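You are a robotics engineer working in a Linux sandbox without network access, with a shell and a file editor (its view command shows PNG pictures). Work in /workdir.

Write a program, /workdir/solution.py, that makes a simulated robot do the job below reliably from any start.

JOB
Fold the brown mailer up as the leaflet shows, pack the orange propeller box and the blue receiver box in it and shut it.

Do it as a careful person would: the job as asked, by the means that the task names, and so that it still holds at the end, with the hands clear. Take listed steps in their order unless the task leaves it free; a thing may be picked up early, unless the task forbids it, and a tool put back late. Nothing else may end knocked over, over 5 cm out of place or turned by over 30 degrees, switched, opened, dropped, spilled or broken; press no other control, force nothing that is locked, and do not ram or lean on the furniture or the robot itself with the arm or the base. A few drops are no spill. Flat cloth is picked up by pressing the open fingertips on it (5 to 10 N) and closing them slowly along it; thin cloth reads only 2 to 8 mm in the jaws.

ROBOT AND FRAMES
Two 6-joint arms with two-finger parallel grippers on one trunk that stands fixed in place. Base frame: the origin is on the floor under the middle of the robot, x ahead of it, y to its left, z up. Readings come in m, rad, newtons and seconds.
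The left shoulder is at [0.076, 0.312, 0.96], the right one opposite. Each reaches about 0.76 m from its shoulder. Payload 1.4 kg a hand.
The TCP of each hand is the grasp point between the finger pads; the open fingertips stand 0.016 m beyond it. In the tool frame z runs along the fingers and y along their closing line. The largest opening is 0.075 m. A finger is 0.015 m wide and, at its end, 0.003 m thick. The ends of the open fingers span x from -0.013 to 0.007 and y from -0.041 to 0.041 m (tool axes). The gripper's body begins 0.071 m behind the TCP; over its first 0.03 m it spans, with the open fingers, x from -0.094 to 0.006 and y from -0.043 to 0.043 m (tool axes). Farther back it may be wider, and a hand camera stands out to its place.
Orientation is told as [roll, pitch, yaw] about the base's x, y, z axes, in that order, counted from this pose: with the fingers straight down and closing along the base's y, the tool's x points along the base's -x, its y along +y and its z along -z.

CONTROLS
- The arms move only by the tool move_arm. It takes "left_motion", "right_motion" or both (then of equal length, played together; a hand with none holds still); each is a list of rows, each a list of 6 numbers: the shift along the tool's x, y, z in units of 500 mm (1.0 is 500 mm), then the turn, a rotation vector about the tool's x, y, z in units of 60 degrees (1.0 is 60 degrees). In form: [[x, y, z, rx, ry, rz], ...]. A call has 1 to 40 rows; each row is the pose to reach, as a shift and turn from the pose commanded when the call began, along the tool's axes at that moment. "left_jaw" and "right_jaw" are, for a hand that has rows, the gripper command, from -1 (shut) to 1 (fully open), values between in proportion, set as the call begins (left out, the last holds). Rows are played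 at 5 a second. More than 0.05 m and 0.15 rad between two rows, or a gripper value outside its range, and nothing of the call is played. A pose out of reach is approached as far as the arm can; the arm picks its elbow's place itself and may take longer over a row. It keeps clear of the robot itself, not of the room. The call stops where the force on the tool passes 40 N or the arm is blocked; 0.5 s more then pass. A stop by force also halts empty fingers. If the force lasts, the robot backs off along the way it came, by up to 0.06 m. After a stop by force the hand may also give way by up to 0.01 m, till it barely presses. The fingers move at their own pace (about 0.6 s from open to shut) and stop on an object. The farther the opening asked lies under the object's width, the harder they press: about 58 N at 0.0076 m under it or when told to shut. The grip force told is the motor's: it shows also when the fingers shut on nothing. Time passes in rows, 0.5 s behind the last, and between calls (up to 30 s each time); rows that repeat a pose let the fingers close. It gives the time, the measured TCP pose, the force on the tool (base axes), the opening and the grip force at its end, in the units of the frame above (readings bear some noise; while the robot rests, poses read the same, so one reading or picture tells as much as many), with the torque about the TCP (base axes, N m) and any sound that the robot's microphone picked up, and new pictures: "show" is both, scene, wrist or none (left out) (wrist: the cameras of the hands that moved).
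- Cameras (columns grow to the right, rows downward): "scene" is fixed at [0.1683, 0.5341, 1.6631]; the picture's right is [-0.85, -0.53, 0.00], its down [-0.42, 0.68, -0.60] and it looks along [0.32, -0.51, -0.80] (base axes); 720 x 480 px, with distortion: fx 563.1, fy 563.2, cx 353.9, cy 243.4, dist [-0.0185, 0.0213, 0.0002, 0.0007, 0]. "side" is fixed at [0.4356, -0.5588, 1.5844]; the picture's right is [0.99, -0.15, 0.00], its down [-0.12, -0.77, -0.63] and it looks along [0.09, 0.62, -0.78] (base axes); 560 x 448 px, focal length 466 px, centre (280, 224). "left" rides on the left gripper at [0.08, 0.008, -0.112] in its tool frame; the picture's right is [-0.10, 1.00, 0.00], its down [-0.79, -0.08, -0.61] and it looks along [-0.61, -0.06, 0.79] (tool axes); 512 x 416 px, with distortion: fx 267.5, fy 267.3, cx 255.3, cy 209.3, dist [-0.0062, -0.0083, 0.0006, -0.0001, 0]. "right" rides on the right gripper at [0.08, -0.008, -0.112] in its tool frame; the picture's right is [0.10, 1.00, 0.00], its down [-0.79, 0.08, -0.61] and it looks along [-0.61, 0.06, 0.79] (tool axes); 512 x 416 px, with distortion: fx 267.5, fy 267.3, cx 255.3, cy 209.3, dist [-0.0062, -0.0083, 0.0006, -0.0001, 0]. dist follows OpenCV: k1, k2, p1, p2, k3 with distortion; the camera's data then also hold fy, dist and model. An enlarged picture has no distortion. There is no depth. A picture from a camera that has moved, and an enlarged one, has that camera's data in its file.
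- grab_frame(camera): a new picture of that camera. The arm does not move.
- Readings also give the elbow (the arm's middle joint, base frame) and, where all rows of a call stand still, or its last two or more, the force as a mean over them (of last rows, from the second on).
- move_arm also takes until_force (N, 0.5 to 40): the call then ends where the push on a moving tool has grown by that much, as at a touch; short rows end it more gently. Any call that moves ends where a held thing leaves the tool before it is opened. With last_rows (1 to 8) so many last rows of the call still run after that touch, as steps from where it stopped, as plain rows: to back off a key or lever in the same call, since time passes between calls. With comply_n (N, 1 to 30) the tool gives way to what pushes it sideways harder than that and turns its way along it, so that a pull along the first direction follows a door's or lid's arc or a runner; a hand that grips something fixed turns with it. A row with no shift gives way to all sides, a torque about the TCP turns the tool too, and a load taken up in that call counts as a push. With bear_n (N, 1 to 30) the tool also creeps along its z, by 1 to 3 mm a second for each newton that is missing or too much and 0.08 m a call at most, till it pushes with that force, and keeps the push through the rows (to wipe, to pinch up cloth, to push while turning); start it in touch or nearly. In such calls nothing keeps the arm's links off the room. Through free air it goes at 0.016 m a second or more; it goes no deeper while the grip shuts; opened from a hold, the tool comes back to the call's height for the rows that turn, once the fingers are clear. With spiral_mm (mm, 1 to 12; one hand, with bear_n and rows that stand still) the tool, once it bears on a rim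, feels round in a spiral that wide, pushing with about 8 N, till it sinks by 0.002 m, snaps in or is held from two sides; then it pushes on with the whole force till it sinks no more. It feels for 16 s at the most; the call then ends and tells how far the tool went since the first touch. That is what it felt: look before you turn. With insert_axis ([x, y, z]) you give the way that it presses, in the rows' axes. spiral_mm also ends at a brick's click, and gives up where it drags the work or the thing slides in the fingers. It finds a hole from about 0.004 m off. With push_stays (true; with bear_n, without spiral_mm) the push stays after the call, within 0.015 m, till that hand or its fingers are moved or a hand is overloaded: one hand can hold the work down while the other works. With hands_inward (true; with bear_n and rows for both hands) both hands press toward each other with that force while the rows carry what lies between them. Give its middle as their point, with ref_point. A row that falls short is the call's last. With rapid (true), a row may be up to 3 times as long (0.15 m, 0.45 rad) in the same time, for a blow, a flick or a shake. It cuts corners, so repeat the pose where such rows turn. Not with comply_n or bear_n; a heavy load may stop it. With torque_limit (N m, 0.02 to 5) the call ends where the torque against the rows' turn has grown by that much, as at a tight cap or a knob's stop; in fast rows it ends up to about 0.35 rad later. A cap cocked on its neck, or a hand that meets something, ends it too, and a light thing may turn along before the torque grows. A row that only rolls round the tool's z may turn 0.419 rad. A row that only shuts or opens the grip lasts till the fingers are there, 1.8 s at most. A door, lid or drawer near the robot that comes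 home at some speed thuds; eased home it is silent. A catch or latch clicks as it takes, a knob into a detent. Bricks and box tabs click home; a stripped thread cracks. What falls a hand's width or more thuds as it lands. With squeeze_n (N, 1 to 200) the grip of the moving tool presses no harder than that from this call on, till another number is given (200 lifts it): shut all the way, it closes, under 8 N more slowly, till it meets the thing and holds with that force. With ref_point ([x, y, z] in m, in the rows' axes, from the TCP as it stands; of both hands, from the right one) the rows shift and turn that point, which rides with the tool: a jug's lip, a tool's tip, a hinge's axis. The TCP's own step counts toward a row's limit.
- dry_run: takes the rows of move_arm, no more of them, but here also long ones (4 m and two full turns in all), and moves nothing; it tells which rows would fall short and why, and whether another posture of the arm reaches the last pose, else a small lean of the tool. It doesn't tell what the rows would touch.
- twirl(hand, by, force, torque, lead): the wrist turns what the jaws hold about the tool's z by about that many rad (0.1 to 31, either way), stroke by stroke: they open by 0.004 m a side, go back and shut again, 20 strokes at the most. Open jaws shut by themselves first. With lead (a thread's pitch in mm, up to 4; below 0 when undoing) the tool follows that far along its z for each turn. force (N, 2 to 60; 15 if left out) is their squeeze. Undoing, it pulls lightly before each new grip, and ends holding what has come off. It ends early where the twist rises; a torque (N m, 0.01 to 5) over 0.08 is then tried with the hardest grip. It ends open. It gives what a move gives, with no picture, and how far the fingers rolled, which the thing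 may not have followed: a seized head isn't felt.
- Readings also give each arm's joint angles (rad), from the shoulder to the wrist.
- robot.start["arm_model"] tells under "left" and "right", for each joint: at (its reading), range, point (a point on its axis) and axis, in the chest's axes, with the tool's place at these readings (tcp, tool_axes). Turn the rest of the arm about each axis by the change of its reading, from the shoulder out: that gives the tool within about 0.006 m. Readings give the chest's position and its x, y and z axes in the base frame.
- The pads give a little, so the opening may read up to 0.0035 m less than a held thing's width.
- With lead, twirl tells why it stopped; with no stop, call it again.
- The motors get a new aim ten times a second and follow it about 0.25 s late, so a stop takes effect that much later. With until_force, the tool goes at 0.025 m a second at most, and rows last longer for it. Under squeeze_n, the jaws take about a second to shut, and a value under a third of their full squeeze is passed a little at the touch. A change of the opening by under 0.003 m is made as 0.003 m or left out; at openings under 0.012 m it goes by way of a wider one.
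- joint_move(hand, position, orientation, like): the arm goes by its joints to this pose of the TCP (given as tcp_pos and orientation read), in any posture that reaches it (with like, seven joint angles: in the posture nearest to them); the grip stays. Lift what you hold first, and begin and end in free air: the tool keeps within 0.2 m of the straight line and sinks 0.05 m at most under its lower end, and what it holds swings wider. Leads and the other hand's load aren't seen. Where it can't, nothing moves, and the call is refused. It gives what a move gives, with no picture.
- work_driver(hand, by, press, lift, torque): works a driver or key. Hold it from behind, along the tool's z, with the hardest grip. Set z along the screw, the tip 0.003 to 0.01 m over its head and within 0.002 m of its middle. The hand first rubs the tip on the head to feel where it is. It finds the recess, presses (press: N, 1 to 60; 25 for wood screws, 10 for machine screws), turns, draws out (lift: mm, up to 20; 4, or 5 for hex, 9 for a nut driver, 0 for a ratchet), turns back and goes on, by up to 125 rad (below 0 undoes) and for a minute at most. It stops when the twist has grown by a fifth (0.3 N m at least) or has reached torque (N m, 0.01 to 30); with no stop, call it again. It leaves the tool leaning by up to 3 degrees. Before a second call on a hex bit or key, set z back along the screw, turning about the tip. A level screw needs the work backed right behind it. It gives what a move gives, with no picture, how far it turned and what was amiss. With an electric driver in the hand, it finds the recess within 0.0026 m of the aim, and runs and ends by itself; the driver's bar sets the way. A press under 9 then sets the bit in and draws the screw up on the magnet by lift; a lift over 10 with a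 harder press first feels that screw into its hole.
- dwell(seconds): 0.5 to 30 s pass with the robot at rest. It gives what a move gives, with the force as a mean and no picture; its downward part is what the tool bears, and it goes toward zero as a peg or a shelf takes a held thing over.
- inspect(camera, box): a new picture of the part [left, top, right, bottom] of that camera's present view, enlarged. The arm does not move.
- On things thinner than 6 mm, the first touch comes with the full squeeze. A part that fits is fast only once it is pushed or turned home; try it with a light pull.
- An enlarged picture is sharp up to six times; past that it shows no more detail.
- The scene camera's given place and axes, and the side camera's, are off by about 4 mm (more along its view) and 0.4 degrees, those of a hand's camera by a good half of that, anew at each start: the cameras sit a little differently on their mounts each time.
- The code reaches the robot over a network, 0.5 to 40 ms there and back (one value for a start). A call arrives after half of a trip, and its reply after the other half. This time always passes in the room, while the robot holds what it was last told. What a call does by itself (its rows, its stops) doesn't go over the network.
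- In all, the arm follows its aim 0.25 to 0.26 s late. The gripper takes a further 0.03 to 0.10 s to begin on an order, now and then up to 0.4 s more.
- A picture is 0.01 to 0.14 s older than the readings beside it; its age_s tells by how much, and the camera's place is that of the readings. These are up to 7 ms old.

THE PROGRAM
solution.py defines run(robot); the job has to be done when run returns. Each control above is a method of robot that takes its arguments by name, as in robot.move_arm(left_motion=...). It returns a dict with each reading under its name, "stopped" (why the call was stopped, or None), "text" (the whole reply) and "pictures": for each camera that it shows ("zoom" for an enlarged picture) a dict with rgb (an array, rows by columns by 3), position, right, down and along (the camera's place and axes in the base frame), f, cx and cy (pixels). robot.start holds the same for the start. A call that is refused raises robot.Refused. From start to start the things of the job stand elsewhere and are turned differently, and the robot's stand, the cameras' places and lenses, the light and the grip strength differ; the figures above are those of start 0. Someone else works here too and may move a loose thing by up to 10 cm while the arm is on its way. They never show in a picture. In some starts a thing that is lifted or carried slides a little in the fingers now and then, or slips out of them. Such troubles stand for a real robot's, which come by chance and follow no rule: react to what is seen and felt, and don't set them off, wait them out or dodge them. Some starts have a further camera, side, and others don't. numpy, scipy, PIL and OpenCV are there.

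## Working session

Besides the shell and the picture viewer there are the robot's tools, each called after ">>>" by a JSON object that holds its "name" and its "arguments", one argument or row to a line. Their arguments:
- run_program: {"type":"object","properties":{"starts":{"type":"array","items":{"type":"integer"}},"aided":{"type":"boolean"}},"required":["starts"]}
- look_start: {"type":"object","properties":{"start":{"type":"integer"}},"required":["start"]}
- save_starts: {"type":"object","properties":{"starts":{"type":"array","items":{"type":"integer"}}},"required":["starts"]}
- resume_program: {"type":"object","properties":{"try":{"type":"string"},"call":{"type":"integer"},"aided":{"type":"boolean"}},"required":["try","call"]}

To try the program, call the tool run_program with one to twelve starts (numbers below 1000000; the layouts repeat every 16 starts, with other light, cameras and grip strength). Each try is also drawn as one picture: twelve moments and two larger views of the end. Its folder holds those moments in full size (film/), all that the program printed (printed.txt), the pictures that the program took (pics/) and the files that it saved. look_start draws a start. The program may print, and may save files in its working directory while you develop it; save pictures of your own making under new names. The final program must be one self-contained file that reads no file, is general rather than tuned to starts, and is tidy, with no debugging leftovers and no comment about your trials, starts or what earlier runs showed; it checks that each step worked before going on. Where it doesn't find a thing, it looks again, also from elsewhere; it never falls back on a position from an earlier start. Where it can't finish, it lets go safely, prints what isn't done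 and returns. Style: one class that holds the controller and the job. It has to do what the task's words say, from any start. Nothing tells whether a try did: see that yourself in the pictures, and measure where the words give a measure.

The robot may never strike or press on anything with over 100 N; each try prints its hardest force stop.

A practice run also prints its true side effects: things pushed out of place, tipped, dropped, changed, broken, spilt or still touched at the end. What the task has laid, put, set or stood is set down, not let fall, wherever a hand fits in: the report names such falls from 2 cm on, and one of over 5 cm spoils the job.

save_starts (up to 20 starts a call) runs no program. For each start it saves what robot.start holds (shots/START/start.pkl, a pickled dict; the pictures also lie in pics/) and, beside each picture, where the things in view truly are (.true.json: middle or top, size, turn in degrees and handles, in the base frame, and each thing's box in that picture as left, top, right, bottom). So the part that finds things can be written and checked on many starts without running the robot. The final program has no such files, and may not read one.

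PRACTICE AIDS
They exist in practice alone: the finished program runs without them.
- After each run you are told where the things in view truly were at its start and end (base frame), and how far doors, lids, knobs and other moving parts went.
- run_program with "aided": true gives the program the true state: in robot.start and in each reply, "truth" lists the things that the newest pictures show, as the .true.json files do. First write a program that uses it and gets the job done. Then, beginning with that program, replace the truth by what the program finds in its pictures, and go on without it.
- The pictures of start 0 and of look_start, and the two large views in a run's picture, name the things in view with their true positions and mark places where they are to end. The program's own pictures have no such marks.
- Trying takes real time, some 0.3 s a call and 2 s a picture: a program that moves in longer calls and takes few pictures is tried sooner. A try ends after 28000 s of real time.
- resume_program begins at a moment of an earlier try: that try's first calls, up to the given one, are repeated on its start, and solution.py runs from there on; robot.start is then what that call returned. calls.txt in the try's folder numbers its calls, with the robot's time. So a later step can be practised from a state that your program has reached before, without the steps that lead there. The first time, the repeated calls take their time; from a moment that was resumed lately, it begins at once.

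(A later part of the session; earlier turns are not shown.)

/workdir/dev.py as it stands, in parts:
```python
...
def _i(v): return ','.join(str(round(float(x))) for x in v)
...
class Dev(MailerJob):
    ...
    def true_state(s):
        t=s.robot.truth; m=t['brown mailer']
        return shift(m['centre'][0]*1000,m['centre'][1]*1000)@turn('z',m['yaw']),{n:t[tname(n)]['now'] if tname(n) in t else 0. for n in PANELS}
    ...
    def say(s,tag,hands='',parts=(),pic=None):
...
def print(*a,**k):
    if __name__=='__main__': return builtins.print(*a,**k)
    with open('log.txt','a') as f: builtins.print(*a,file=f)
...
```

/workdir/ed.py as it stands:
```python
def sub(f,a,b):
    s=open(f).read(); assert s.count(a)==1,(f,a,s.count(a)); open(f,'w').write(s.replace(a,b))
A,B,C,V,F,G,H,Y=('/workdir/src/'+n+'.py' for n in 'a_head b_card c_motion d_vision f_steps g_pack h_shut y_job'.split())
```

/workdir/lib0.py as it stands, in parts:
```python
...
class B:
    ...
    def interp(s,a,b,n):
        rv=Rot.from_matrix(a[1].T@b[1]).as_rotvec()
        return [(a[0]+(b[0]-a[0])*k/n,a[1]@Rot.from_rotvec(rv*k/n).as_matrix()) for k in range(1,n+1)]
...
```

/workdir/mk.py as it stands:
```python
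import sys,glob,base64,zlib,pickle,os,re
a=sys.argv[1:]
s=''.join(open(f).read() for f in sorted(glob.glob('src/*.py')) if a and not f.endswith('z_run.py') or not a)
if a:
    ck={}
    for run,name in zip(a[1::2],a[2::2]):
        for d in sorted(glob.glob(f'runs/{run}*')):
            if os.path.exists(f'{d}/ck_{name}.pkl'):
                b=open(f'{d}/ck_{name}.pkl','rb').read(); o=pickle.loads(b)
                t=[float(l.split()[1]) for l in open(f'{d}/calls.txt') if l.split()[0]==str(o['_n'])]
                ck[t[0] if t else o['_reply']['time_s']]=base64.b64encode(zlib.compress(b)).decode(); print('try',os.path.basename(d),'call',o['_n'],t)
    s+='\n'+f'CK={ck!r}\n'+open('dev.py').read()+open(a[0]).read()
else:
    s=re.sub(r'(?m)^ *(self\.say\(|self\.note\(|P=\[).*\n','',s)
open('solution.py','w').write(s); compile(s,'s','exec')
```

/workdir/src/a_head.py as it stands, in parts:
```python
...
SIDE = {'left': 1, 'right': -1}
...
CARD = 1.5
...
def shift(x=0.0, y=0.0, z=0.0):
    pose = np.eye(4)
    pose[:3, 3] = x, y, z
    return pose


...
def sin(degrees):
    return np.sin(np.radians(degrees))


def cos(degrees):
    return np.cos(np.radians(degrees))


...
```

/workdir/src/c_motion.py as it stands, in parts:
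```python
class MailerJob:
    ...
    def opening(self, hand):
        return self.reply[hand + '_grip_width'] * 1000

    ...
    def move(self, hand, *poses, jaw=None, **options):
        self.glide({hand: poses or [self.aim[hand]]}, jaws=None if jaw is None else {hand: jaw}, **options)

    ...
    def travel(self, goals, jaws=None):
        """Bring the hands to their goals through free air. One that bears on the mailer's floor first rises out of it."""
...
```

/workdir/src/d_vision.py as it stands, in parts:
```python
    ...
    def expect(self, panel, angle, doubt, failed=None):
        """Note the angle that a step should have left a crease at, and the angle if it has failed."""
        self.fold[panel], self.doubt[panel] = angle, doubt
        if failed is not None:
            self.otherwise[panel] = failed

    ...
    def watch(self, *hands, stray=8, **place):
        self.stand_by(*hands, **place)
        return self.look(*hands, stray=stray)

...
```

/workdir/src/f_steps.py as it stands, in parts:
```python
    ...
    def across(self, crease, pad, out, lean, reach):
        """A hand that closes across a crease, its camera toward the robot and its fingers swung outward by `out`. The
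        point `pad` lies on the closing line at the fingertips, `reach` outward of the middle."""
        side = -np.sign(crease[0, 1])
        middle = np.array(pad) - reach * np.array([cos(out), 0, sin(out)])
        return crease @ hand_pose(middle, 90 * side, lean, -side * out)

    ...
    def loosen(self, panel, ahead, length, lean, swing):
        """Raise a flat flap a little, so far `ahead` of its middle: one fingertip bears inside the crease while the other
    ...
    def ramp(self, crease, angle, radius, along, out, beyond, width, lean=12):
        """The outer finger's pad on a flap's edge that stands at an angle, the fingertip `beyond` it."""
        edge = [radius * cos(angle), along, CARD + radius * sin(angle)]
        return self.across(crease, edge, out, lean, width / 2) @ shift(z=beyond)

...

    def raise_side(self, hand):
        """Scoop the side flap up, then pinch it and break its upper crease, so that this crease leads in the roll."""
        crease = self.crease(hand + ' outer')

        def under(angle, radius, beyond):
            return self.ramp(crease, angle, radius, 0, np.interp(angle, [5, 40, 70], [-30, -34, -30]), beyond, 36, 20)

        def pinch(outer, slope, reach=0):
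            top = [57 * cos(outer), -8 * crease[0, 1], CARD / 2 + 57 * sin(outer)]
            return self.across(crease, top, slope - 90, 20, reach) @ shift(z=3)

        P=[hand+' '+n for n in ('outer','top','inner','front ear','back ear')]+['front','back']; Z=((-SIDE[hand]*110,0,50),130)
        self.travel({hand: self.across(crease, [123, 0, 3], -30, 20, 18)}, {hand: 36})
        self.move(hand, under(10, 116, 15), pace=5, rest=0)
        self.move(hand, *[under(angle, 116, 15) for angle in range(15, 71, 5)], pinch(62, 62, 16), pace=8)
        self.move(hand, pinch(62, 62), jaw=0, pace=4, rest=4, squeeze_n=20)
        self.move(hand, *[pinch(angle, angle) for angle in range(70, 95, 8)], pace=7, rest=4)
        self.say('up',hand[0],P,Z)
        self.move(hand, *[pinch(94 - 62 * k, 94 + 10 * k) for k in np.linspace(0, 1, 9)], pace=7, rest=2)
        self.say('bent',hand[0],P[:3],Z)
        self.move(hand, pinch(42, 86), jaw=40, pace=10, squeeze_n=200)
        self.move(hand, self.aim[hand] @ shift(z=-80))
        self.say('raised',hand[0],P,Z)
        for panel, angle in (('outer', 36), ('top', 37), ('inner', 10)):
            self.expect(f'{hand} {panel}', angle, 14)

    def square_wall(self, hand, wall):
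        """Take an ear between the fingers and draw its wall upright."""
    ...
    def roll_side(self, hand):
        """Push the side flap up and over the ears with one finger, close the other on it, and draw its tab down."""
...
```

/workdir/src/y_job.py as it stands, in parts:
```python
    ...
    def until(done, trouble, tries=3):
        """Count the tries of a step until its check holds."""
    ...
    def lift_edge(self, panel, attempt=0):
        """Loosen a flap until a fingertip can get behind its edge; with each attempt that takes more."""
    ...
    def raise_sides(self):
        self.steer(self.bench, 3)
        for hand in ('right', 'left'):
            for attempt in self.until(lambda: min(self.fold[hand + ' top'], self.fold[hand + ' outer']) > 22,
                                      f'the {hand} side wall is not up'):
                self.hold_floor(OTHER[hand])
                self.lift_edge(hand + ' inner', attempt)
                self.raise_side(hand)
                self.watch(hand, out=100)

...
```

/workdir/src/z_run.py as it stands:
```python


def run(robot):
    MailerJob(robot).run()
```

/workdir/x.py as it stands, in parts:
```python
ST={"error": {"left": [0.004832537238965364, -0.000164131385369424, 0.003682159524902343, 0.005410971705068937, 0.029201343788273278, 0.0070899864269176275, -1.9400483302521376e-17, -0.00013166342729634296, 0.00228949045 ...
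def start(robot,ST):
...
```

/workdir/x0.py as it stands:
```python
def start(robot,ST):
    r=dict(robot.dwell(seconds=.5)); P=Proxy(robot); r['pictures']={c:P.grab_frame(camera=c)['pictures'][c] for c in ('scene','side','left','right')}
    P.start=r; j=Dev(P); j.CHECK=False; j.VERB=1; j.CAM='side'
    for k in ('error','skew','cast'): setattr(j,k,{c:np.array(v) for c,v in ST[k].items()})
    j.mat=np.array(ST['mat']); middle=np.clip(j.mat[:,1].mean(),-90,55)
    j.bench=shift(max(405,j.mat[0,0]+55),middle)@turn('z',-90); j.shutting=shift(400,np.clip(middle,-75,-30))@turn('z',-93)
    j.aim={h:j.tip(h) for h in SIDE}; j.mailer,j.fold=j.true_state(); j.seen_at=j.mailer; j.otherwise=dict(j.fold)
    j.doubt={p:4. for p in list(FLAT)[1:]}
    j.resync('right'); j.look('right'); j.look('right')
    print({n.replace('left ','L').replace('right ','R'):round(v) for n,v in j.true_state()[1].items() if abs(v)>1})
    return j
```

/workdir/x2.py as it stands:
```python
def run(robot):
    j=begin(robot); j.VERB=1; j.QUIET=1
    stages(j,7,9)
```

```bash
cd /workdir && cat > x1.py <<'E'
def rs(self,hand,deep=3,sq=20):
    crease = self.crease(hand + ' outer')
    def under(angle, radius, beyond):
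        return self.ramp(crease, angle, radius, 0, np.interp(angle, [5, 40, 70], [-30, -34, -30]), beyond, 36, 20)
    def pinch(outer, slope, reach=0):
        top = [57 * cos(outer), -8 * crease[0, 1], CARD / 2 + 57 * sin(outer)]
        return self.across(crease, top, slope - 90, 20, reach) @ shift(z=deep)
    P=[hand+' '+n for n in ('outer','top','inner')]; Z=((-SIDE[hand]*130,0,40),110); h=hand[0]
    self.travel({hand: self.across(crease, [123, 0, 3], -30, 20, 18)}, {hand: 36})
    self.move(hand, under(10, 116, 15), pace=5, rest=0)
    self.move(hand, *[under(angle, 116, 15) for angle in range(15, 71, 5)], pinch(62, 62, 16), pace=8); self.say('scooped',h,P,Z)
    self.move(hand, pinch(62, 62), jaw=0, pace=4, rest=4, squeeze_n=sq); self.say('pinch',h,P,Z)
    self.move(hand, *[pinch(angle, angle) for angle in range(70, 95, 8)], pace=7, rest=4); self.say('up',h,P,Z)
    self.move(hand, *[pinch(94 - 62 * k, 94 + 10 * k) for k in np.linspace(0, 1, 9)], pace=7, rest=2); self.say('bent',h,P,Z)
    self.move(hand, pinch(42, 86), jaw=40, pace=10, squeeze_n=200)
    self.move(hand, self.aim[hand] @ shift(z=-80)); self.say('raised',h,P,Z)
    for panel, angle in (('outer', 36), ('top', 37), ('inner', 10)):
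        self.expect(f'{hand} {panel}', angle, 14)
    self.watch(hand,out=100); print('seen',_i([self.fold[p] for p in P]))
def run(robot):
    j=start(robot,ST); rs(j,'right'); rs(j,'right')
    builtins.print(open('log.txt').read())
E
(echo "ST=$(cat st_198.json)"; cat x0.py x1.py) > x.py; python mk.py x.py
```

```text
(no output)
```

>>> {"name": "resume_program", "arguments": {
  "try": "111_start198",
  "call": 346,
  "aided": true
}}

```text
start 198: the program ran to its end; ended at 727 s after 47 calls; force stops 0; side effects: spares mailer is still touched; picture: runs/113_start198/film.png
truly, at the start (base frame, m): brown mailer middle [0.424, -0.001, 0.741], turned -61.0 degrees; orange propeller box middle [0.375, 0.277, 0.748], turned 63.0 degrees; brown mailer inside top [0.427, 0.001, 0.742], turned -61.0 degrees; blue receiver box middle [0.571, -0.301, 0.748], turned -44.0 degrees; quadcopter motor middle [0.284, -0.535, 0.754], turned -50.0 degrees; brown mailer left wall top middle [0.353, 0.126, 0.741], turned to -0.0 degrees (shut 90.0, open 0.0); quadcopter motor middle [0.284, -0.47, 0.754], turned 30.0 degrees; yellow flight battery middle [0.359, -0.465, 0.75], turned -78.0 degrees; brown mailer left inner wall middle [0.339, 0.152, 0.741], turned to -0.0 degrees (shut 90.0, open 0.0); brown mailer left outer wall middle [0.368, 0.099, 0.741], turned to -0.0 degrees (shut 90.0, open 0.0); brown mailer left front ear middle [0.305, 0.053, 0.741], turned to -0.0 degrees (shut 90.0, open 0.0); orange propeller middle [0.439, -0.465, 0.768], turned -95.0 degrees; brown mailer left back ear middle [0.441, 0.129, 0.741], turned to 0.0 degrees (shut 90.0, open 0.0); blue propeller middle [0.494, -0.465, 0.768], turned -92.0 degrees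; brown mailer front wall middle [0.355, -0.04, 0.741], turned to 0.0 degrees (shut 90.0, open 0.0); long peg board middle [0.494, -0.465, 0.755], turned -90.0 degrees
truly, at the end (base frame, m): brown mailer middle [0.42, 0.001, 0.741], turned -90.0 degrees; orange propeller box middle [0.371, 0.304, 0.748], turned 0.0 degrees; brown mailer inside top [0.424, 0.001, 0.742], turned -90.0 degrees; blue receiver box middle [0.571, -0.301, 0.748], turned -44.0 degrees; brown mailer front wall middle [0.364, 0.001, 0.769], turned to 80.9 degrees (shut 90.0, open 0.0); brown mailer left front ear middle [0.386, 0.085, 0.771], turned to 88.5 degrees (shut 90.0, open 0.0); brown mailer back wall middle [0.481, 0.002, 0.768], turned to 69.7 degrees (shut 90.0, open 0.0); brown mailer left back ear middle [0.459, 0.088, 0.774], turned to 81.8 degrees (shut 90.0, open 0.0); brown mailer left outer wall middle [0.419, 0.116, 0.741], turned to 0.2 degrees (shut 90.0, open 0.0); brown mailer right front ear middle [0.387, -0.083, 0.771], turned to 87.4 degrees (shut 90.0, open 0.0); brown mailer right back ear middle [0.46, -0.083, 0.774], turned to 87.2 degrees (shut 90.0, open 0.0); brown mailer right inner wall middle [0.421, -0.144, 0.795], turned to 5.0 degrees (shut 90.0, open 0.0); brown mailer left wall top middle [0.419, 0.147, 0.741], turned to -0.8 degrees (shut 90.0, open 0.0); brown mailer right outer wall middle [0.42, -0.111, 0.752], turned to 22.7 degrees (shut 90.0, open 0.0); brown mailer right wall top middle [0.421, -0.138, 0.765], turned to 51.5 degrees (shut 90.0, open 0.0); brown mailer lid middle [0.523, 0.002, 0.832], turned to -20.5 degrees (shut 90.0, open 0.0)
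truly, parts that move: brown mailer left wall top turns from 90 (shut) to 0 (open) degrees: -0 at the start, -0.8 to -0 on the way, -0.8 at the end; brown mailer left inner wall turns from 90 (shut) to 0 (open) degrees: -0 at the start, -0 to 12.8 on the way, 12.8 at the end; brown mailer left outer wall turns from 90 (shut) to 0 (open) degrees: -0 at the start, -0 to 0.3 on the way, 0.2 at the end; brown mailer left front ear turns from 90 (shut) to 0 (open) degrees: -0 at the start, -0 to 88.5 on the way, 88.5 at the end; brown mailer left back ear turns from 90 (shut) to 0 (open) degrees: 0 at the start, 0 to 81.9 on the way, 81.8 at the end; brown mailer front wall turns from 90 (shut) to 0 (open) degrees: 0 at the start, 0 to 81.1 on the way, 80.9 at the end; brown mailer back wall turns from 90 (shut) to 0 (open) degrees: 69.7 at the start, 69.7 to 69.7 on the way, 69.7 at the end; brown mailer right front ear turns from 90 (shut) to 0 (open) degrees: 87.4 at the start, 87.4 to 107.3 on the way, 87.4 at the end
8 look ici 0.58 [-7.6 -1.1] 0 {'tuck': 9}
11 look ici 0.59 [-7.4 -1. ] 0 {'tuck': 10}
{'front': 81, 'back': 70, 'lid': -20, 'Lfront ear': 88, 'Lback ear': 82, 'Linner': 13, 'Rfront ear': 87, 'Rback ear': 87, 'Rinner': 10}
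16 scooped r 100,-6,55 e 2,1,-1 F 1,0,0 w 36 | 59,1,12 | 7,1,0,0
18 pinch r 113,-7,48 e 2,0,-1 F -1,-2,0 w 2 | 62,0,2 | 7,2,0,0
20 up r 85,-6,54 e 3,1,-1 F 3,0,-4 w 2 | 93,1,1 | 8,2,0,0
22 bent r 135,-6,32 e 0,1,4 F 0,-1,6 w 8 | 33,75,3 | 9,2,0,0
25 raised r 132,-34,110 e -1,0,-1 F 0,0,0 w 40 | 36,37,10 | 9,2,0,0
29 look ici 0.56 [-7.4 -0. ] 1 {'tuck': 10}
seen 35,38,11
33 scooped r 113,-2,52 e 16,5,-4 F 5,1,3 w 37 | 25,88,6 | 7,1,-1,0
35 pinch r 129,-2,42 e 17,5,-7 F 7,-2,0 w 19 | 3,92,6 | 7,1,-1,0
FAR 36 right [  5.1 -32.1   5.6] [ 2. -9.  4.]
37 up r 114,-2,60 e 32,5,6 F 9,2,4 w 6 | 27,91,-1 | 7,1,-1,0
39 bent r 136,-1,37 e 1,6,9 F -2,-4,16 w 1 | 0,91,15 | 7,1,-1,0
42 raised r 134,-36,111 e 0,-1,0 F 0,1,-1 w 40 | 23,52,5 | 7,1,-1,0
46 look ici 0.58 [-7.4 -0.7] 1 {'tuck': 10, 'right top': -5, 'right inner': 8}
seen 22,46,13
```

```bash
cd /workdir && python - <<'E'
s=open('x1.py').read()
s=s[:s.index('def run(')]
open('x1.py','w').write(s)
open('x2.py','w').write('''
def soften(j,hand,angle):
    crease=j.crease(hand+' inner')
    j.travel({hand: j.across(j.crease(hand+' outer'), [123, 0, 3], -30, 20, 18)}, {hand: 36})
    def p(a,r): return j.across(crease,[r*cos(a),0,CARD+r*sin(a)],-30+max(0,a-50)*.5,20,18)
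    j.move(hand,p(8,50),p(20,47),*[p(a,44)@shift(z=(a-20)/4) for a in range(30,angle+1,10)],pace=6,rest=3)
    j.say('soft',hand[0],[hand+' '+n for n in ('outer','top','inner')],((-SIDE[hand]*130,0,40),110))
def run(robot):
    j=start(robot,ST); j.VERB=0; j.loosen('right inner',-15,56.1,20,54); j.VERB=1; j.expect('right inner',25,12); j.watch('right',out=130)
    print('soft',_i([j.true_state()[1]['right '+n] for n in ('outer','top','inner')]),_i([j.fold['right '+n] for n in ('outer','top','inner')]))
    rs(j,'right')
    builtins.print(open('log.txt').read())
''')
E
(echo "ST=$(cat st_198.json)"; cat x0.py x1.py x2.py) > x.py; python mk.py x.py
```

```text
(no output)
```

>>> {"name": "resume_program", "arguments": {
  "try": "111_start198",
  "call": 346,
  "aided": true
}}

```text
start 198: the program ran to its end; ended at 735 s after 54 calls; force stops 0; side effects: spares mailer is still touched; picture: runs/114_start198/film.png
truly, at the start (base frame, m): brown mailer middle [0.424, -0.001, 0.741], turned -61.0 degrees; orange propeller box middle [0.375, 0.277, 0.748], turned 63.0 degrees; brown mailer inside top [0.427, 0.001, 0.742], turned -61.0 degrees; blue receiver box middle [0.571, -0.301, 0.748], turned -44.0 degrees; quadcopter motor middle [0.284, -0.535, 0.754], turned -50.0 degrees; brown mailer left wall top middle [0.353, 0.126, 0.741], turned to -0.0 degrees (shut 90.0, open 0.0); quadcopter motor middle [0.284, -0.47, 0.754], turned 30.0 degrees; yellow flight battery middle [0.359, -0.465, 0.75], turned -78.0 degrees; brown mailer left inner wall middle [0.339, 0.152, 0.741], turned to -0.0 degrees (shut 90.0, open 0.0); brown mailer left outer wall middle [0.368, 0.099, 0.741], turned to -0.0 degrees (shut 90.0, open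 0.0); brown mailer left front ear middle [0.305, 0.053, 0.741], turned to -0.0 degrees (shut 90.0, open 0.0); orange propeller middle [0.439, -0.465, 0.768], turned -95.0 degrees; brown mailer left back ear middle [0.441, 0.129, 0.741], turned to 0.0 degrees (shut 90.0, open 0.0); blue propeller middle [0.494, -0.465, 0.768], turned -92.0 degrees; brown mailer front wall middle [0.355, -0.04, 0.741], turned to 0.0 degrees (shut 90.0, open 0.0); long peg board middle [0.494, -0.465, 0.755], turned -90.0 degrees
truly, at the end (base frame, m): brown mailer middle [0.419, 0.0, 0.741], turned -90.0 degrees; orange propeller box middle [0.371, 0.304, 0.748], turned 0.0 degrees; brown mailer inside top [0.423, 0.0, 0.742], turned -90.0 degrees; blue receiver box middle [0.571, -0.301, 0.748], turned -44.0 degrees; brown mailer front wall middle [0.364, 0.0, 0.769], turned to 81.1 degrees (shut 90.0, open 0.0); brown mailer left front ear middle [0.386, 0.084, 0.771], turned to 88.4 degrees (shut 90.0, open 0.0); brown mailer back wall middle [0.479, 0.0, 0.768], turned to 71.3 degrees (shut 90.0, open 0.0); brown mailer left back ear middle [0.458, 0.087, 0.773], turned to 81.8 degrees (shut 90.0, open 0.0); brown mailer left outer wall middle [0.419, 0.115, 0.741], turned to 0.1 degrees (shut 90.0, open 0.0); brown mailer right front ear middle [0.386, -0.084, 0.771], turned to 87.3 degrees (shut 90.0, open 0.0); brown mailer right back ear middle [0.458, -0.084, 0.774], turned to 87.2 degrees (shut 90.0, open 0.0); brown mailer left wall top middle [0.419, 0.145, 0.741], turned to -0.8 degrees (shut 90.0, open 0.0); brown mailer right inner wall middle [0.42, -0.155, 0.784], turned to 53.7 degrees (shut 90.0, open 0.0); brown mailer right outer wall middle [0.42, -0.113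, 0.749], turned to 16.5 degrees (shut 90.0, open 0.0); brown mailer lid middle [0.52, 0.001, 0.834], turned to -20.6 degrees (shut 90.0, open 0.0); brown mailer right wall top middle [0.42, -0.143, 0.758], turned to -1.5 degrees (shut 90.0, open 0.0)
truly, parts that move: brown mailer left wall top turns from 90 (shut) to 0 (open) degrees: -0 at the start, -0.8 to -0 on the way, -0.8 at the end; brown mailer left inner wall turns from 90 (shut) to 0 (open) degrees: -0 at the start, -0 to 12.8 on the way, 12.8 at the end; brown mailer left outer wall turns from 90 (shut) to 0 (open) degrees: -0 at the start, -0 to 0.1 on the way, 0.1 at the end; brown mailer left front ear turns from 90 (shut) to 0 (open) degrees: -0 at the start, -0 to 88.5 on the way, 88.4 at the end; brown mailer left back ear turns from 90 (shut) to 0 (open) degrees: 0 at the start, 0 to 81.9 on the way, 81.8 at the end; brown mailer front wall turns from 90 (shut) to 0 (open) degrees: 0 at the start, 0 to 81.1 on the way, 81.1 at the end; brown mailer back wall turns from 90 (shut) to 0 (open) degrees: 69.7 at the start, 69.7 to 71.3 on the way, 71.3 at the end; brown mailer right front ear turns from 90 (shut) to 0 (open) degrees: 87.4 at the start, 87.3 to 89.5 on the way, 87.3 at the end
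8 look ici 0.58 [-7.6 -1.1] 0 {'tuck': 9}
11 look ici 0.59 [-7.5 -1. ] 0 {'tuck': 10}
{'front': 81, 'back': 70, 'lid': -20, 'Lfront ear': 88, 'Lback ear': 82, 'Linner': 13, 'Rfront ear': 87, 'Rback ear': 87, 'Rinner': 10}
35 look ici 0.56 [-6.9 -0. ] 0 {'tuck': 10}
soft 0,-1,19 0,1,16
40 scooped r 99,1,60 e 2,8,4 F 3,1,3 w 36 | 34,13,108 | 8,1,0,0
42 pinch r 110,-2,51 e -2,5,3 F 0,0,0 w 6 | 18,10,118 | 8,1,0,0
44 up r 83,-7,55 e 1,0,1 F 1,-1,1 w 0 | 32,8,122 | 8,1,0,0
46 bent r 134,-7,29 e -1,0,1 F 0,0,1 w 0 | 21,0,68 | 8,1,0,0
49 raised r 133,-34,110 e -1,0,-1 F 1,0,0 w 40 | 16,-2,54 | 9,1,0,0
53 look ici 0.54 [-7.1 -0.5] 0 {'tuck': 10, 'right top': 36, 'right inner': -33}
seen 14,35,20
```

```bash
cd /workdir && for t in up bent; do echo $t; cat runs/*/log.txt | grep -E "^[0-9]+ $t [lr] " | sed -E 's/.* w ([0-9]+) \| ([-0-9]+),([-0-9]+),([-0-9]+).*/\1 \3/' | awk -v t=$t '{k=$1" "(t=="bent"?($2>45?"topok":"topNO"):""); c[k]++} END{for(k in c) print k, c[k]}' | sort -n | tr '\n' ';'; echo; done
cat > /tmp/e.py <<'E'
from ed import *
sub(F,'''    def raise_side(self, hand):
        """Scoop the side flap up, then pinch it and break its upper crease, so that this crease leads in the roll."""
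        crease = self.crease(hand + ' outer')

        def under(angle, radius, beyond):
            return self.ramp(crease, angle, radius, 0, np.interp(angle, [5, 40, 70], [-30, -34, -30]), beyond, 36, 20)

''','''    def scoop_side(self, hand):
        """Lift a side flap by its edge, all in one piece."""
        def under(angle):
            return self.ramp(crease, angle, 116, 0, np.interp(angle, [5, 40, 70], [-30, -34, -30]), 15, 36, 20)

        crease = self.crease(hand + ' outer')
        self.travel({hand: self.across(crease, [123, 0, 3], -30, 20, 18)}, {hand: 36})
        self.move(hand, under(10), pace=5, rest=0)
        return [under(angle) for angle in range(15, 71, 5)]

    def straighten_side(self, hand):
        """Take a side flap that is kinked by its inner wall, and draw it up straight."""
        def on_inner(outer, slope, beyond, reach=0, clear=0):
            edge = [61 * cos(outer) + 56 * cos(slope) + clear, -8 * crease[0, 1], CARD + 61 * sin(outer) + 56 * sin(slope)]
            swing = np.clip(slope, 58, 105)
            return self.across(crease, edge, swing - 90, 20, reach) @ shift(z=min(beyond, edge[2] - 3))

        crease, outer = self.crease(hand + ' outer'), self.fold[hand + ' outer']
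        first = outer + self.fold[hand + ' top'] + self.fold[hand + ' inner']
        slope = max(first, 58)
        self.travel({hand: on_inner(outer, first, -12, 20, 14)}, {hand: 40})
        self.move(hand, on_inner(outer, first, 22, 20, 14), on_inner(outer, first, 22, 20),
                  *[on_inner(outer, angle, beyond, 20) for angle, beyond in np.linspace([first, 22], [slope, 42], 5)], pace=6)
        self.move(hand, on_inner(outer, slope, 42), jaw=0, pace=4, rest=4, squeeze_n=10)
        self.move(hand, *[on_inner(*angles, 42) for angles in np.linspace([outer, slope], [66, 66], 8)], pace=7, rest=8)
        self.say('straight',hand[0],[hand+' '+n for n in ('outer','top','inner')],((-SIDE[hand]*110,0,50),130))
        self.move(hand, jaw=16, rest=3)

    def raise_side(self, hand, kinked):
        """Bring the side flap up, then pinch it and break its upper crease, so that this crease leads in the roll. Tells
        whether the flap was between the fingers."""
        crease = self.crease(hand + ' outer')

''')
sub(F,'''        self.travel({hand: self.across(crease, [123, 0, 3], -30, 20, 18)}, {hand: 36})
        self.move(hand, under(10, 116, 15), pace=5, rest=0)
        self.move(hand, *[under(angle, 116, 15) for angle in range(15, 71, 5)], pinch(62, 62, 16), pace=8)
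''','''        if kinked:
            self.straighten_side(hand)
            self.move(hand, pinch(62, 62, 5), pace=6)
        else:
            self.move(hand, *self.scoop_side(hand), pinch(62, 62, 16), pace=8)
''')
sub(F,'''        self.say('bent',hand[0],P[:3],Z)
''','''        self.say('bent',hand[0],P[:3],Z)
        held = self.opening(hand) > 1.2
''')
sub(F,'''        for panel, angle in (('outer', 36), ('top', 37), ('inner', 10)):
            self.expect(f'{hand} {panel}', angle, 14)
''','''        for panel, angle, doubt in (('outer', 36, 14), ('top', 37, 14), ('inner', 10, 14)) if held else (
                ('outer', 16, 14), ('top', 0, 4), ('inner', 42, 22)):
            self.expect(f'{hand} {panel}', angle, doubt)
''')
sub(Y,'''                self.raise_side(hand)
''','''                self.raise_side(hand, self.fold[hand + ' top'] + self.fold[hand + ' inner'] > 17 and attempt > 0)
''')
E
PYTHONPATH=. python /tmp/e.py; cat > x2.py <<'E'
def run(robot):
    j=start(robot,ST); j.VERB=0; j.loosen('right inner',-15,56.1,20,54); j.VERB=1; j.expect('right inner',20,12); j.watch('right',out=130)
    for k in (False,True):
        j.raise_side('right',k); j.watch('right',out=100)
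        print('state',_i([j.true_state()[1]['right '+n] for n in ('outer','top','inner')]),_i([j.fold['right '+n] for n in ('outer','top','inner')]))
    j.VERB=0
    for wall in ('front','back'):
        if j.fold[wall]<83: j.square_wall('right',wall); j.watch('right',out=100)
    j.VERB=1; j.roll_side('right')
    builtins.print(open('log.txt').read())
E
(echo "ST=$(cat st_198.json)"; cat x0.py x2.py) > x.py; python mk.py x.py
```

```text
up
0  3;2  120;6  1;
bent
0 topNO 3;1 topok 1;2 topok 63;4 topok 5;5 topok 9;6 topok 12;7 topok 22;8 topok 7;9 topok 2;619 topok 1;625 topok 1;628 topok 1;637 topok 1;639 topok 1;646 topok 1;649 topok 1;655 topok 1;657 topok 1;663 topok 1;665 topok 1;669 topok 1;675 topok 2;678 topok 1;681 topok 1;684 topok 1;690 topok 1;691 topok 1;692 topok 1;694 topok 1;696 topok 1;703 topok 1;705 topok 1;707 topok 2;714 topok 3;727 topok 1;728 topok 1;729 topok 1;730 topok 1;733 topok 1;738 topok 2;745 topok 1;746 topok 1;749 topok 1;754 topok 1;757 topok 1;763 topok 2;769 topok 1;770 topok 1;777 topok 1;799 topok 1;805 topok 1;806 topok 1;891 topok 1;
```

>>> {"name": "resume_program", "arguments": {
  "try": "111_start198",
  "call": 346,
  "aided": true
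}}

```text
start 198: the program ran to its end; ended at 849 s after 109 calls; force stops 0; side effects: spares mailer is still touched; spares mailer front is still touched; picture: runs/115_start198/film.png
truly, at the start (base frame, m): brown mailer middle [0.424, -0.001, 0.741], turned -61.0 degrees; orange propeller box middle [0.375, 0.277, 0.748], turned 63.0 degrees; brown mailer inside top [0.427, 0.001, 0.742], turned -61.0 degrees; blue receiver box middle [0.571, -0.301, 0.748], turned -44.0 degrees; quadcopter motor middle [0.284, -0.535, 0.754], turned -50.0 degrees; brown mailer left wall top middle [0.353, 0.126, 0.741], turned to -0.0 degrees (shut 90.0, open 0.0); quadcopter motor middle [0.284, -0.47, 0.754], turned 30.0 degrees; yellow flight battery middle [0.359, -0.465, 0.75], turned -78.0 degrees; brown mailer left inner wall middle [0.339, 0.152, 0.741], turned to -0.0 degrees (shut 90.0, open 0.0); brown mailer left outer wall middle [0.368, 0.099, 0.741], turned to -0.0 degrees (shut 90.0, open 0.0); brown mailer left front ear middle [0.305, 0.053, 0.741], turned to -0.0 degrees (shut 90.0, open 0.0); orange propeller middle [0.439, -0.465, 0.768], turned -95.0 degrees; brown mailer left back ear middle [0.441, 0.129, 0.741], turned to 0.0 degrees (shut 90.0, open 0.0); blue propeller middle [0.494, -0.465, 0.768], turned -92.0 degrees; brown mailer front wall middle [0.355, -0.04, 0.741], turned to 0.0 degrees (shut 90.0, open 0.0); long peg board middle [0.494, -0.465, 0.755], turned -90.0 degrees
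truly, at the end (base frame, m): brown mailer middle [0.419, 0.002, 0.741], turned -87.0 degrees; orange propeller box middle [0.371, 0.304, 0.748], turned 0.0 degrees; brown mailer inside top [0.423, 0.002, 0.742], turned -87.0 degrees; blue receiver box middle [0.571, -0.301, 0.748], turned -44.0 degrees; brown mailer front wall middle [0.367, -0.001, 0.769], turned to 87.4 degrees (shut 90.0, open 0.0); brown mailer right wall top middle [0.424, -0.082, 0.798], turned to 92.3 degrees (shut 90.0, open 0.0); brown mailer left front ear middle [0.385, 0.084, 0.769], turned to 88.3 degrees (shut 90.0, open 0.0); brown mailer right inner wall middle [0.424, -0.079, 0.77], turned to 87.0 degrees (shut 90.0, open 0.0); brown mailer right outer wall middle [0.424, -0.084, 0.77], turned to 89.5 degrees (shut 90.0, open 0.0); brown mailer right front ear middle [0.394, -0.083, 0.769], turned to 89.4 degrees (shut 90.0, open 0.0); brown mailer right back ear middle [0.454, -0.08, 0.769], turned to 89.4 degrees (shut 90.0, open 0.0); brown mailer back wall middle [0.472, 0.004, 0.77], turned to 87.6 degrees (shut 90.0, open 0.0); brown mailer right lid wing middle [0.498, -0.093, 0.845], turned to 0.2 degrees (shut 90.0, open 0.0); brown mailer left back ear middle [0.445, 0.09, 0.769], turned to 81.7 degrees (shut 90.0, open 0.0); brown mailer left outer wall middle [0.414, 0.116, 0.741], turned to 0.4 degrees (shut 90.0, open 0.0); brown mailer lid middle [0.492, 0.006, 0.844], turned to -20.5 degrees (shut 90.0, open 0.0)
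truly, parts that move: brown mailer left wall top turns from 90 (shut) to 0 (open) degrees: -0 at the start, -0.8 to -0 on the way, -0.7 at the end; brown mailer left inner wall turns from 90 (shut) to 0 (open) degrees: -0 at the start, -0 to 12.8 on the way, 12.8 at the end; brown mailer left outer wall turns from 90 (shut) to 0 (open) degrees: -0 at the start, -0 to 0.4 on the way, 0.4 at the end; brown mailer left front ear turns from 90 (shut) to 0 (open) degrees: -0 at the start, -0 to 88.5 on the way, 88.3 at the end; brown mailer left back ear turns from 90 (shut) to 0 (open) degrees: 0 at the start, 0 to 81.9 on the way, 81.7 at the end; brown mailer front wall turns from 90 (shut) to 0 (open) degrees: 0 at the start, 0 to 87.5 on the way, 87.4 at the end; brown mailer back wall turns from 90 (shut) to 0 (open) degrees: 69.7 at the start, 69.7 to 87.6 on the way, 87.6 at the end; brown mailer right front ear turns from 90 (shut) to 0 (open) degrees: 87.4 at the start, 87.3 to 105.4 on the way, 89.4 at the end
8 look ici 0.58 [-7.6 -1.1] 0 {'tuck': 9}
11 look ici 0.59 [-7.4 -1. ] 0 {'tuck': 10}
{'front': 81, 'back': 70, 'lid': -20, 'Lfront ear': 88, 'Lback ear': 82, 'Linner': 13, 'Rfront ear': 87, 'Rback ear': 87, 'Rinner': 10}
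33 look ici 0.57 [-7.2 -0. ] 0 {'tuck': 10}
40 up r 85,-6,55 e 2,1,0 F 2,0,-2 w 2 | 93,2,1,105,97,81,70 | 8,2,1,0
42 bent r 134,-5,31 e -1,2,3 F 0,1,6 w 7 | 32,77,2 | 8,2,1,0
45 raised r 135,-33,109 e 1,1,-2 F 0,1,0 w 40 | 36,38,12,87,87,81,70 | 8,2,1,0
49 look ici 0.55 [-6.7 -0.4] 0 {'tuck': 10}
state 36,38,12 35,38,14
54 straight r 119,6,70 e 2,-1,-2 F -1,2,-2 w 2 | 64,4,-1 | 8,0,0,0
59 up r 86,-6,55 e 3,1,0 F 3,-1,0 w 2 | 92,4,0,98,93,81,70 | 8,0,0,0
61 bent r 135,-6,31 e -1,1,2 F 1,-1,5 w 6 | 31,78,1 | 8,0,0,0
64 raised r 133,-33,109 e -1,1,-2 F -1,1,0 w 40 | 38,39,9,87,87,81,70 | 8,0,0,0
68 look ici 0.57 [-7.   0.1] 0 {'tuck': 11}
state 38,39,9 37,40,11
78 look ici 0.57 [-7.7 -0. ] 0 {'tuck': 11}
88 look ici 0.54 [-7.8  0. ] 0 {'tuck': 12}
98 shut r 84,2,20 e 1,2,3 F 1,2,6 w 6 | 90,73,108,90,90,87,86 | 7,0,0,0
101 z7 r 84,2,19 e 1,2,6 F 2,-3,14 w 6 | 90,73,107 | 7,0,0,0
103 z11 r 85,2,17 e 2,2,8 F 1,-3,18 w 6 | 90,83,98 | 7,0,0,0
SOUND 104 , [-0.0005, 0.0, 1.0]] heard: click
105 z15 r 85,2,14 e 2,2,10 F 2,-5,22 w 6 | 90,93,87 | 7,0,0,0
108 off r 85,1,85 e 0,-2,-2 F -1,1,-1 w 30 | 90,92,87,89,89,87,88 | 7,0,0,0
```

```bash
cd /workdir && cat > /tmp/e.py <<'E'
from ed import *
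sub(F,'self.opening(hand) > 1.2','self.opening(hand) > 0.9')
sub(F,'''        for panel, angle, doubt in (('outer', 36, 14), ('top', 37, 14), ('inner', 10, 14)) if held else (
                ('outer', 16, 14), ('top', 0, 4), ('inner', 42, 22)):
            self.expect(f'{hand} {panel}', angle, doubt)
''','''        pinched, missed = [(36, 14), (37, 14), (10, 14)], [(20, 14, 0), (0, 4, 0), (52, 18, 18)]
        for panel, outcome in zip(('outer', 'top', 'inner'), pinched if held else missed):
            self.expect(f'{hand} {panel}', *outcome)
''')
sub(F,'''    def raise_side(self, hand, kinked):
        """Bring the side flap up, then pinch it and break its upper crease, so that this crease leads in the roll. Tells
        whether the flap was between the fingers."""''','''    def raise_side(self, hand):
        """Bring the side flap up, then pinch it and break its upper crease, so that this crease leads in the roll."""''')
sub(F,'''        if kinked:
''','''        if self.fold[hand + ' top'] + self.fold[hand + ' inner'] > 21:
''')
sub(Y,'''self.raise_side(hand, self.fold[hand + ' top'] + self.fold[hand + ' inner'] > 17 and attempt > 0)''','self.raise_side(hand)')
sub(Y,'''f'the {hand} side wall is not up'):''','''f'the {hand} side wall is not up', 4):''')
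E
PYTHONPATH=. python /tmp/e.py; cat > x2.py <<'E'
def state(j): print('state',_i([j.true_state()[1]['right '+n] for n in ('outer','top','inner')]),_i([j.fold['right '+n] for n in ('outer','top','inner')]))
def run(robot):
    j=start(robot,ST); hand='right'; j.VERB=0; j.loosen('right inner',-15,56.1,20,54); j.VERB=1
    crease=j.crease(hand+' inner'); j.expect('right inner',20,12)
    j.travel({hand: j.across(j.crease(hand+' outer'), [123, 0, 3], -30, 20, 18)}, {hand: 36})
    def p(a,r): return j.across(crease,[r*cos(a),0,CARD+r*sin(a)],-30+max(0,a-50)*.4,20,25)
    j.move(hand,p(8,50),p(20,49),*[p(a,48) for a in range(30,111,10)],jaw=50,pace=7,rest=3)
    j.say('soft','r',[hand+' '+n for n in ('outer','top','inner')],((-SIDE[hand]*130,0,40),110))
    j.move(hand,p(70,50),p(70,50)@shift(z=-60))
    for panel,o in zip(('outer','top','inner'),[(20, 14, 0), (0, 4, 0), (52, 18, 18)]): j.expect('right '+panel,*o)
    j.watch('right',out=100); state(j)
    for attempt in j.until(lambda: min(j.fold[hand + ' top'], j.fold[hand + ' outer']) > 22,'x',2):
        j.lift_edge(hand + ' inner', attempt); j.raise_side(hand); j.watch('right',out=100); state(j)
    j.VERB=0
    for wall in ('front','back'):
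        if j.fold[wall]<83: j.square_wall('right',wall); j.watch('right',out=100)
    j.VERB=1; j.roll_side('right')
    builtins.print(open('log.txt').read())
E
(echo "ST=$(cat st_198.json)"; cat x0.py x2.py) > x.py; python mk.py x.py
```

```text
(no output)
```

>>> {"name": "resume_program", "arguments": {
  "try": "111_start198",
  "call": 346,
  "aided": true
}}

```text
start 198: the program ran to its end; ended at 833 s after 100 calls; force stops 0; side effects: spares mailer is still touched; spares mailer front is still touched; picture: runs/116_start198/film.png
truly, at the start (base frame, m): brown mailer middle [0.424, -0.001, 0.741], turned -61.0 degrees; orange propeller box middle [0.375, 0.277, 0.748], turned 63.0 degrees; brown mailer inside top [0.427, 0.001, 0.742], turned -61.0 degrees; blue receiver box middle [0.571, -0.301, 0.748], turned -44.0 degrees; quadcopter motor middle [0.284, -0.535, 0.754], turned -50.0 degrees; brown mailer left wall top middle [0.353, 0.126, 0.741], turned to -0.0 degrees (shut 90.0, open 0.0); quadcopter motor middle [0.284, -0.47, 0.754], turned 30.0 degrees; yellow flight battery middle [0.359, -0.465, 0.75], turned -78.0 degrees; brown mailer left inner wall middle [0.339, 0.152, 0.741], turned to -0.0 degrees (shut 90.0, open 0.0); brown mailer left outer wall middle [0.368, 0.099, 0.741], turned to -0.0 degrees (shut 90.0, open 0.0); brown mailer left front ear middle [0.305, 0.053, 0.741], turned to -0.0 degrees (shut 90.0, open 0.0); orange propeller middle [0.439, -0.465, 0.768], turned -95.0 degrees; brown mailer left back ear middle [0.441, 0.129, 0.741], turned to 0.0 degrees (shut 90.0, open 0.0); blue propeller middle [0.494, -0.465, 0.768], turned -92.0 degrees; brown mailer front wall middle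 [0.355, -0.04, 0.741], turned to 0.0 degrees (shut 90.0, open 0.0); long peg board middle [0.494, -0.465, 0.755], turned -90.0 degrees
truly, at the end (base frame, m): brown mailer middle [0.421, 0.004, 0.741], turned -86.0 degrees; orange propeller box middle [0.371, 0.304, 0.748], turned 0.0 degrees; brown mailer inside top [0.425, 0.004, 0.742], turned -86.0 degrees; blue receiver box middle [0.571, -0.301, 0.748], turned -44.0 degrees; brown mailer right wall top middle [0.427, -0.08, 0.798], turned to 90.4 degrees (shut 90.0, open 0.0); brown mailer front wall middle [0.369, 0.0, 0.769], turned to 87.8 degrees (shut 90.0, open 0.0); brown mailer right inner wall middle [0.427, -0.077, 0.77], turned to 88.9 degrees (shut 90.0, open 0.0); brown mailer right outer wall middle [0.427, -0.082, 0.77], turned to 89.5 degrees (shut 90.0, open 0.0); brown mailer left front ear middle [0.384, 0.085, 0.769], turned to 88.4 degrees (shut 90.0, open 0.0); brown mailer right front ear middle [0.397, -0.082, 0.769], turned to 89.4 degrees (shut 90.0, open 0.0); brown mailer right back ear middle [0.457, -0.078, 0.769], turned to 89.4 degrees (shut 90.0, open 0.0); brown mailer back wall middle [0.473, 0.008, 0.77], turned to 87.7 degrees (shut 90.0, open 0.0); brown mailer right lid wing middle [0.501, -0.089, 0.845], turned to 0.2 degrees (shut 90.0, open 0.0); brown mailer left back ear middle [0.444, 0.092, 0.769], turned to 81.7 degrees (shut 90.0, open 0.0); brown mailer left outer wall middle [0.412, 0.118, 0.741], turned to 0.2 degrees (shut 90.0, open 0.0); brown mailer lid middle [0.493, 0.009, 0.844], turned to -20.6 degrees (shut 90.0, open 0.0)
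truly, parts that move: brown mailer left wall top turns from 90 (shut) to 0 (open) degrees: -0 at the start, -0.8 to -0 on the way, -0.7 at the end; brown mailer left inner wall turns from 90 (shut) to 0 (open) degrees: -0 at the start, -0 to 12.8 on the way, 12.8 at the end; brown mailer left outer wall turns from 90 (shut) to 0 (open) degrees: -0 at the start, -0 to 0.4 on the way, 0.2 at the end; brown mailer left front ear turns from 90 (shut) to 0 (open) degrees: -0 at the start, -0 to 88.5 on the way, 88.4 at the end; brown mailer left back ear turns from 90 (shut) to 0 (open) degrees: 0 at the start, 0 to 81.9 on the way, 81.7 at the end; brown mailer front wall turns from 90 (shut) to 0 (open) degrees: 0 at the start, 0 to 87.8 on the way, 87.8 at the end; brown mailer back wall turns from 90 (shut) to 0 (open) degrees: 69.7 at the start, 69.7 to 87.7 on the way, 87.7 at the end; brown mailer right front ear turns from 90 (shut) to 0 (open) degrees: 87.4 at the start, 86.5 to 111.1 on the way, 89.4 at the end
8 look ici 0.58 [-7.6 -1.1] 0 {'tuck': 9}
11 look ici 0.59 [-7.4 -1. ] 0 {'tuck': 10}
{'front': 81, 'back': 70, 'lid': -20, 'Lfront ear': 88, 'Lback ear': 82, 'Linner': 13, 'Rfront ear': 87, 'Rback ear': 87, 'Rinner': 10}
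35 soft r 110,0,50 e 4,0,1 F 1,-2,1 w 50 | 11,13,90 | 8,2,0,0
40 look ici 0.55 [-6.9 -0.8] 0 {'tuck': 10}
state 0,1,45 0,1,42
45 straight r 120,6,69 e 3,-1,-3 F 0,0,-4 w 2 | 64,-3,5 | 9,1,0,0
50 up r 85,-7,55 e 3,0,0 F 2,0,-2 w 2 | 93,0,1,111,99,81,70 | 10,1,0,0
52 bent r 135,-6,32 e 0,1,3 F 2,-2,5 w 7 | 32,77,2 | 10,1,0,0
55 raised r 134,-36,110 e 1,-1,-1 F 0,0,-1 w 40 | 36,38,16,87,87,81,70 | 10,1,0,0
59 look ici 0.55 [-7.3  0.1] 0 {'tuck': 10}
state 36,38,16 35,40,16
69 moved -4,1,4 ['<module>', 'run', 'watch']
69 look ici 0.58 [-7.3  0.3] 0 {'tuck': 11}
79 look ici 0.52 [-7.1  0.5] 0 {'tuck': 12}
89 shut r 84,1,16 e 1,1,-1 F -1,1,0 w 6 | 90,74,106,90,90,87,85 | 6,1,0,0
92 z7 r 84,0,14 e 1,0,5 F 2,-4,14 w 6 | 90,74,106 | 7,0,0,0
94 z11 r 85,0,13 e 2,0,8 F 2,-5,20 w 6 | 90,75,106 | 6,1,0,0
SOUND 95 , [-0.0005, 0.0, 1.0]] heard: click
96 z15 r 85,1,10 e 2,1,9 F 2,-6,23 w 6 | 90,92,89 | 6,1,0,0
99 off r 87,0,80 e 2,-1,-3 F 1,0,-1 w 30 | 90,90,89,89,89,88,88 | 6,1,0,0
```

```bash
cd /workdir && python mk.py && python lint.py; awk 'length>132' solution.py | wc -l; grep -n "self.say\|self.note" solution.py | head; wc -l solution.py; cp solution.py final_117.py; diff final_110.py final_117.py
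```

```text
unused def __init__
0
1730 solution.py
1133,1134c1133,1137
<     def raise_side(self, hand):
<         """Scoop the side flap up, then pinch it and break its upper crease, so that this crease leads in the roll."""
---
>     def scoop_side(self, hand):
>         """Lift a side flap by its edge, all in one piece."""
>         def under(angle):
>             return self.ramp(crease, angle, 116, 0, np.interp(angle, [5, 40, 70], [-30, -34, -30]), 15, 36, 20)
> 
1135a1139,1158
>         self.travel({hand: self.across(crease, [123, 0, 3], -30, 20, 18)}, {hand: 36})
>         self.move(hand, under(10), pace=5, rest=0)
>         return [under(angle) for angle in range(15, 71, 5)]
> 
>     def straighten_side(self, hand):
>         """Take a side flap that is kinked by its inner wall, and draw it up straight."""
>         def on_inner(outer, slope, beyond, reach=0, clear=0):
>             edge = [61 * cos(outer) + 56 * cos(slope) + clear, -8 * crease[0, 1], CARD + 61 * sin(outer) + 56 * sin(slope)]
>             swing = np.clip(slope, 58, 105)
>             return self.across(crease, edge, swing - 90, 20, reach) @ shift(z=min(beyond, edge[2] - 3))
> 
>         crease, outer = self.crease(hand + ' outer'), self.fold[hand + ' outer']
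>         first = outer + self.fold[hand + ' top'] + self.fold[hand + ' inner']
>         slope = max(first, 58)
>         self.travel({hand: on_inner(outer, first, -12, 20, 14)}, {hand: 40})
>         self.move(hand, on_inner(outer, first, 22, 20, 14), on_inner(outer, first, 22, 20),
>                   *[on_inner(outer, angle, beyond, 20) for angle, beyond in np.linspace([first, 22], [slope, 42], 5)], pace=6)
>         self.move(hand, on_inner(outer, slope, 42), jaw=0, pace=4, rest=4, squeeze_n=10)
>         self.move(hand, *[on_inner(*angles, 42) for angles in np.linspace([outer, slope], [66, 66], 8)], pace=7, rest=8)
>         self.move(hand, jaw=16, rest=3)
1137,1138c1160,1162
<         def under(angle, radius, beyond):
<             return self.ramp(crease, angle, radius, 0, np.interp(angle, [5, 40, 70], [-30, -34, -30]), beyond, 36, 20)
---
>     def raise_side(self, hand):
>         """Bring the side flap up, then pinch it and break its upper crease, so that this crease leads in the roll."""
>         crease = self.crease(hand + ' outer')
1144,1146c1168,1172
<         self.travel({hand: self.across(crease, [123, 0, 3], -30, 20, 18)}, {hand: 36})
<         self.move(hand, under(10, 116, 15), pace=5, rest=0)
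<         self.move(hand, *[under(angle, 116, 15) for angle in range(15, 71, 5)], pinch(62, 62, 16), pace=8)
---
>         if self.fold[hand + ' top'] + self.fold[hand + ' inner'] > 21:
>             self.straighten_side(hand)
>             self.move(hand, pinch(62, 62, 5), pace=6)
>         else:
>             self.move(hand, *self.scoop_side(hand), pinch(62, 62, 16), pace=8)
1149a1176
>         held = self.opening(hand) > 0.9
1152,1153c1179,1181
<         for panel, angle in (('outer', 36), ('top', 37), ('inner', 10)):
<             self.expect(f'{hand} {panel}', angle, 14)
---
>         pinched, missed = [(36, 14), (37, 14), (10, 14)], [(20, 14, 0), (0, 4, 0), (52, 18, 18)]
>         for panel, outcome in zip(('outer', 'top', 'inner'), pinched if held else missed):
>             self.expect(f'{hand} {panel}', *outcome)
1569c1597
<                                       f'the {hand} side wall is not up'):
---
>                                       f'the {hand} side wall is not up', 4):
```

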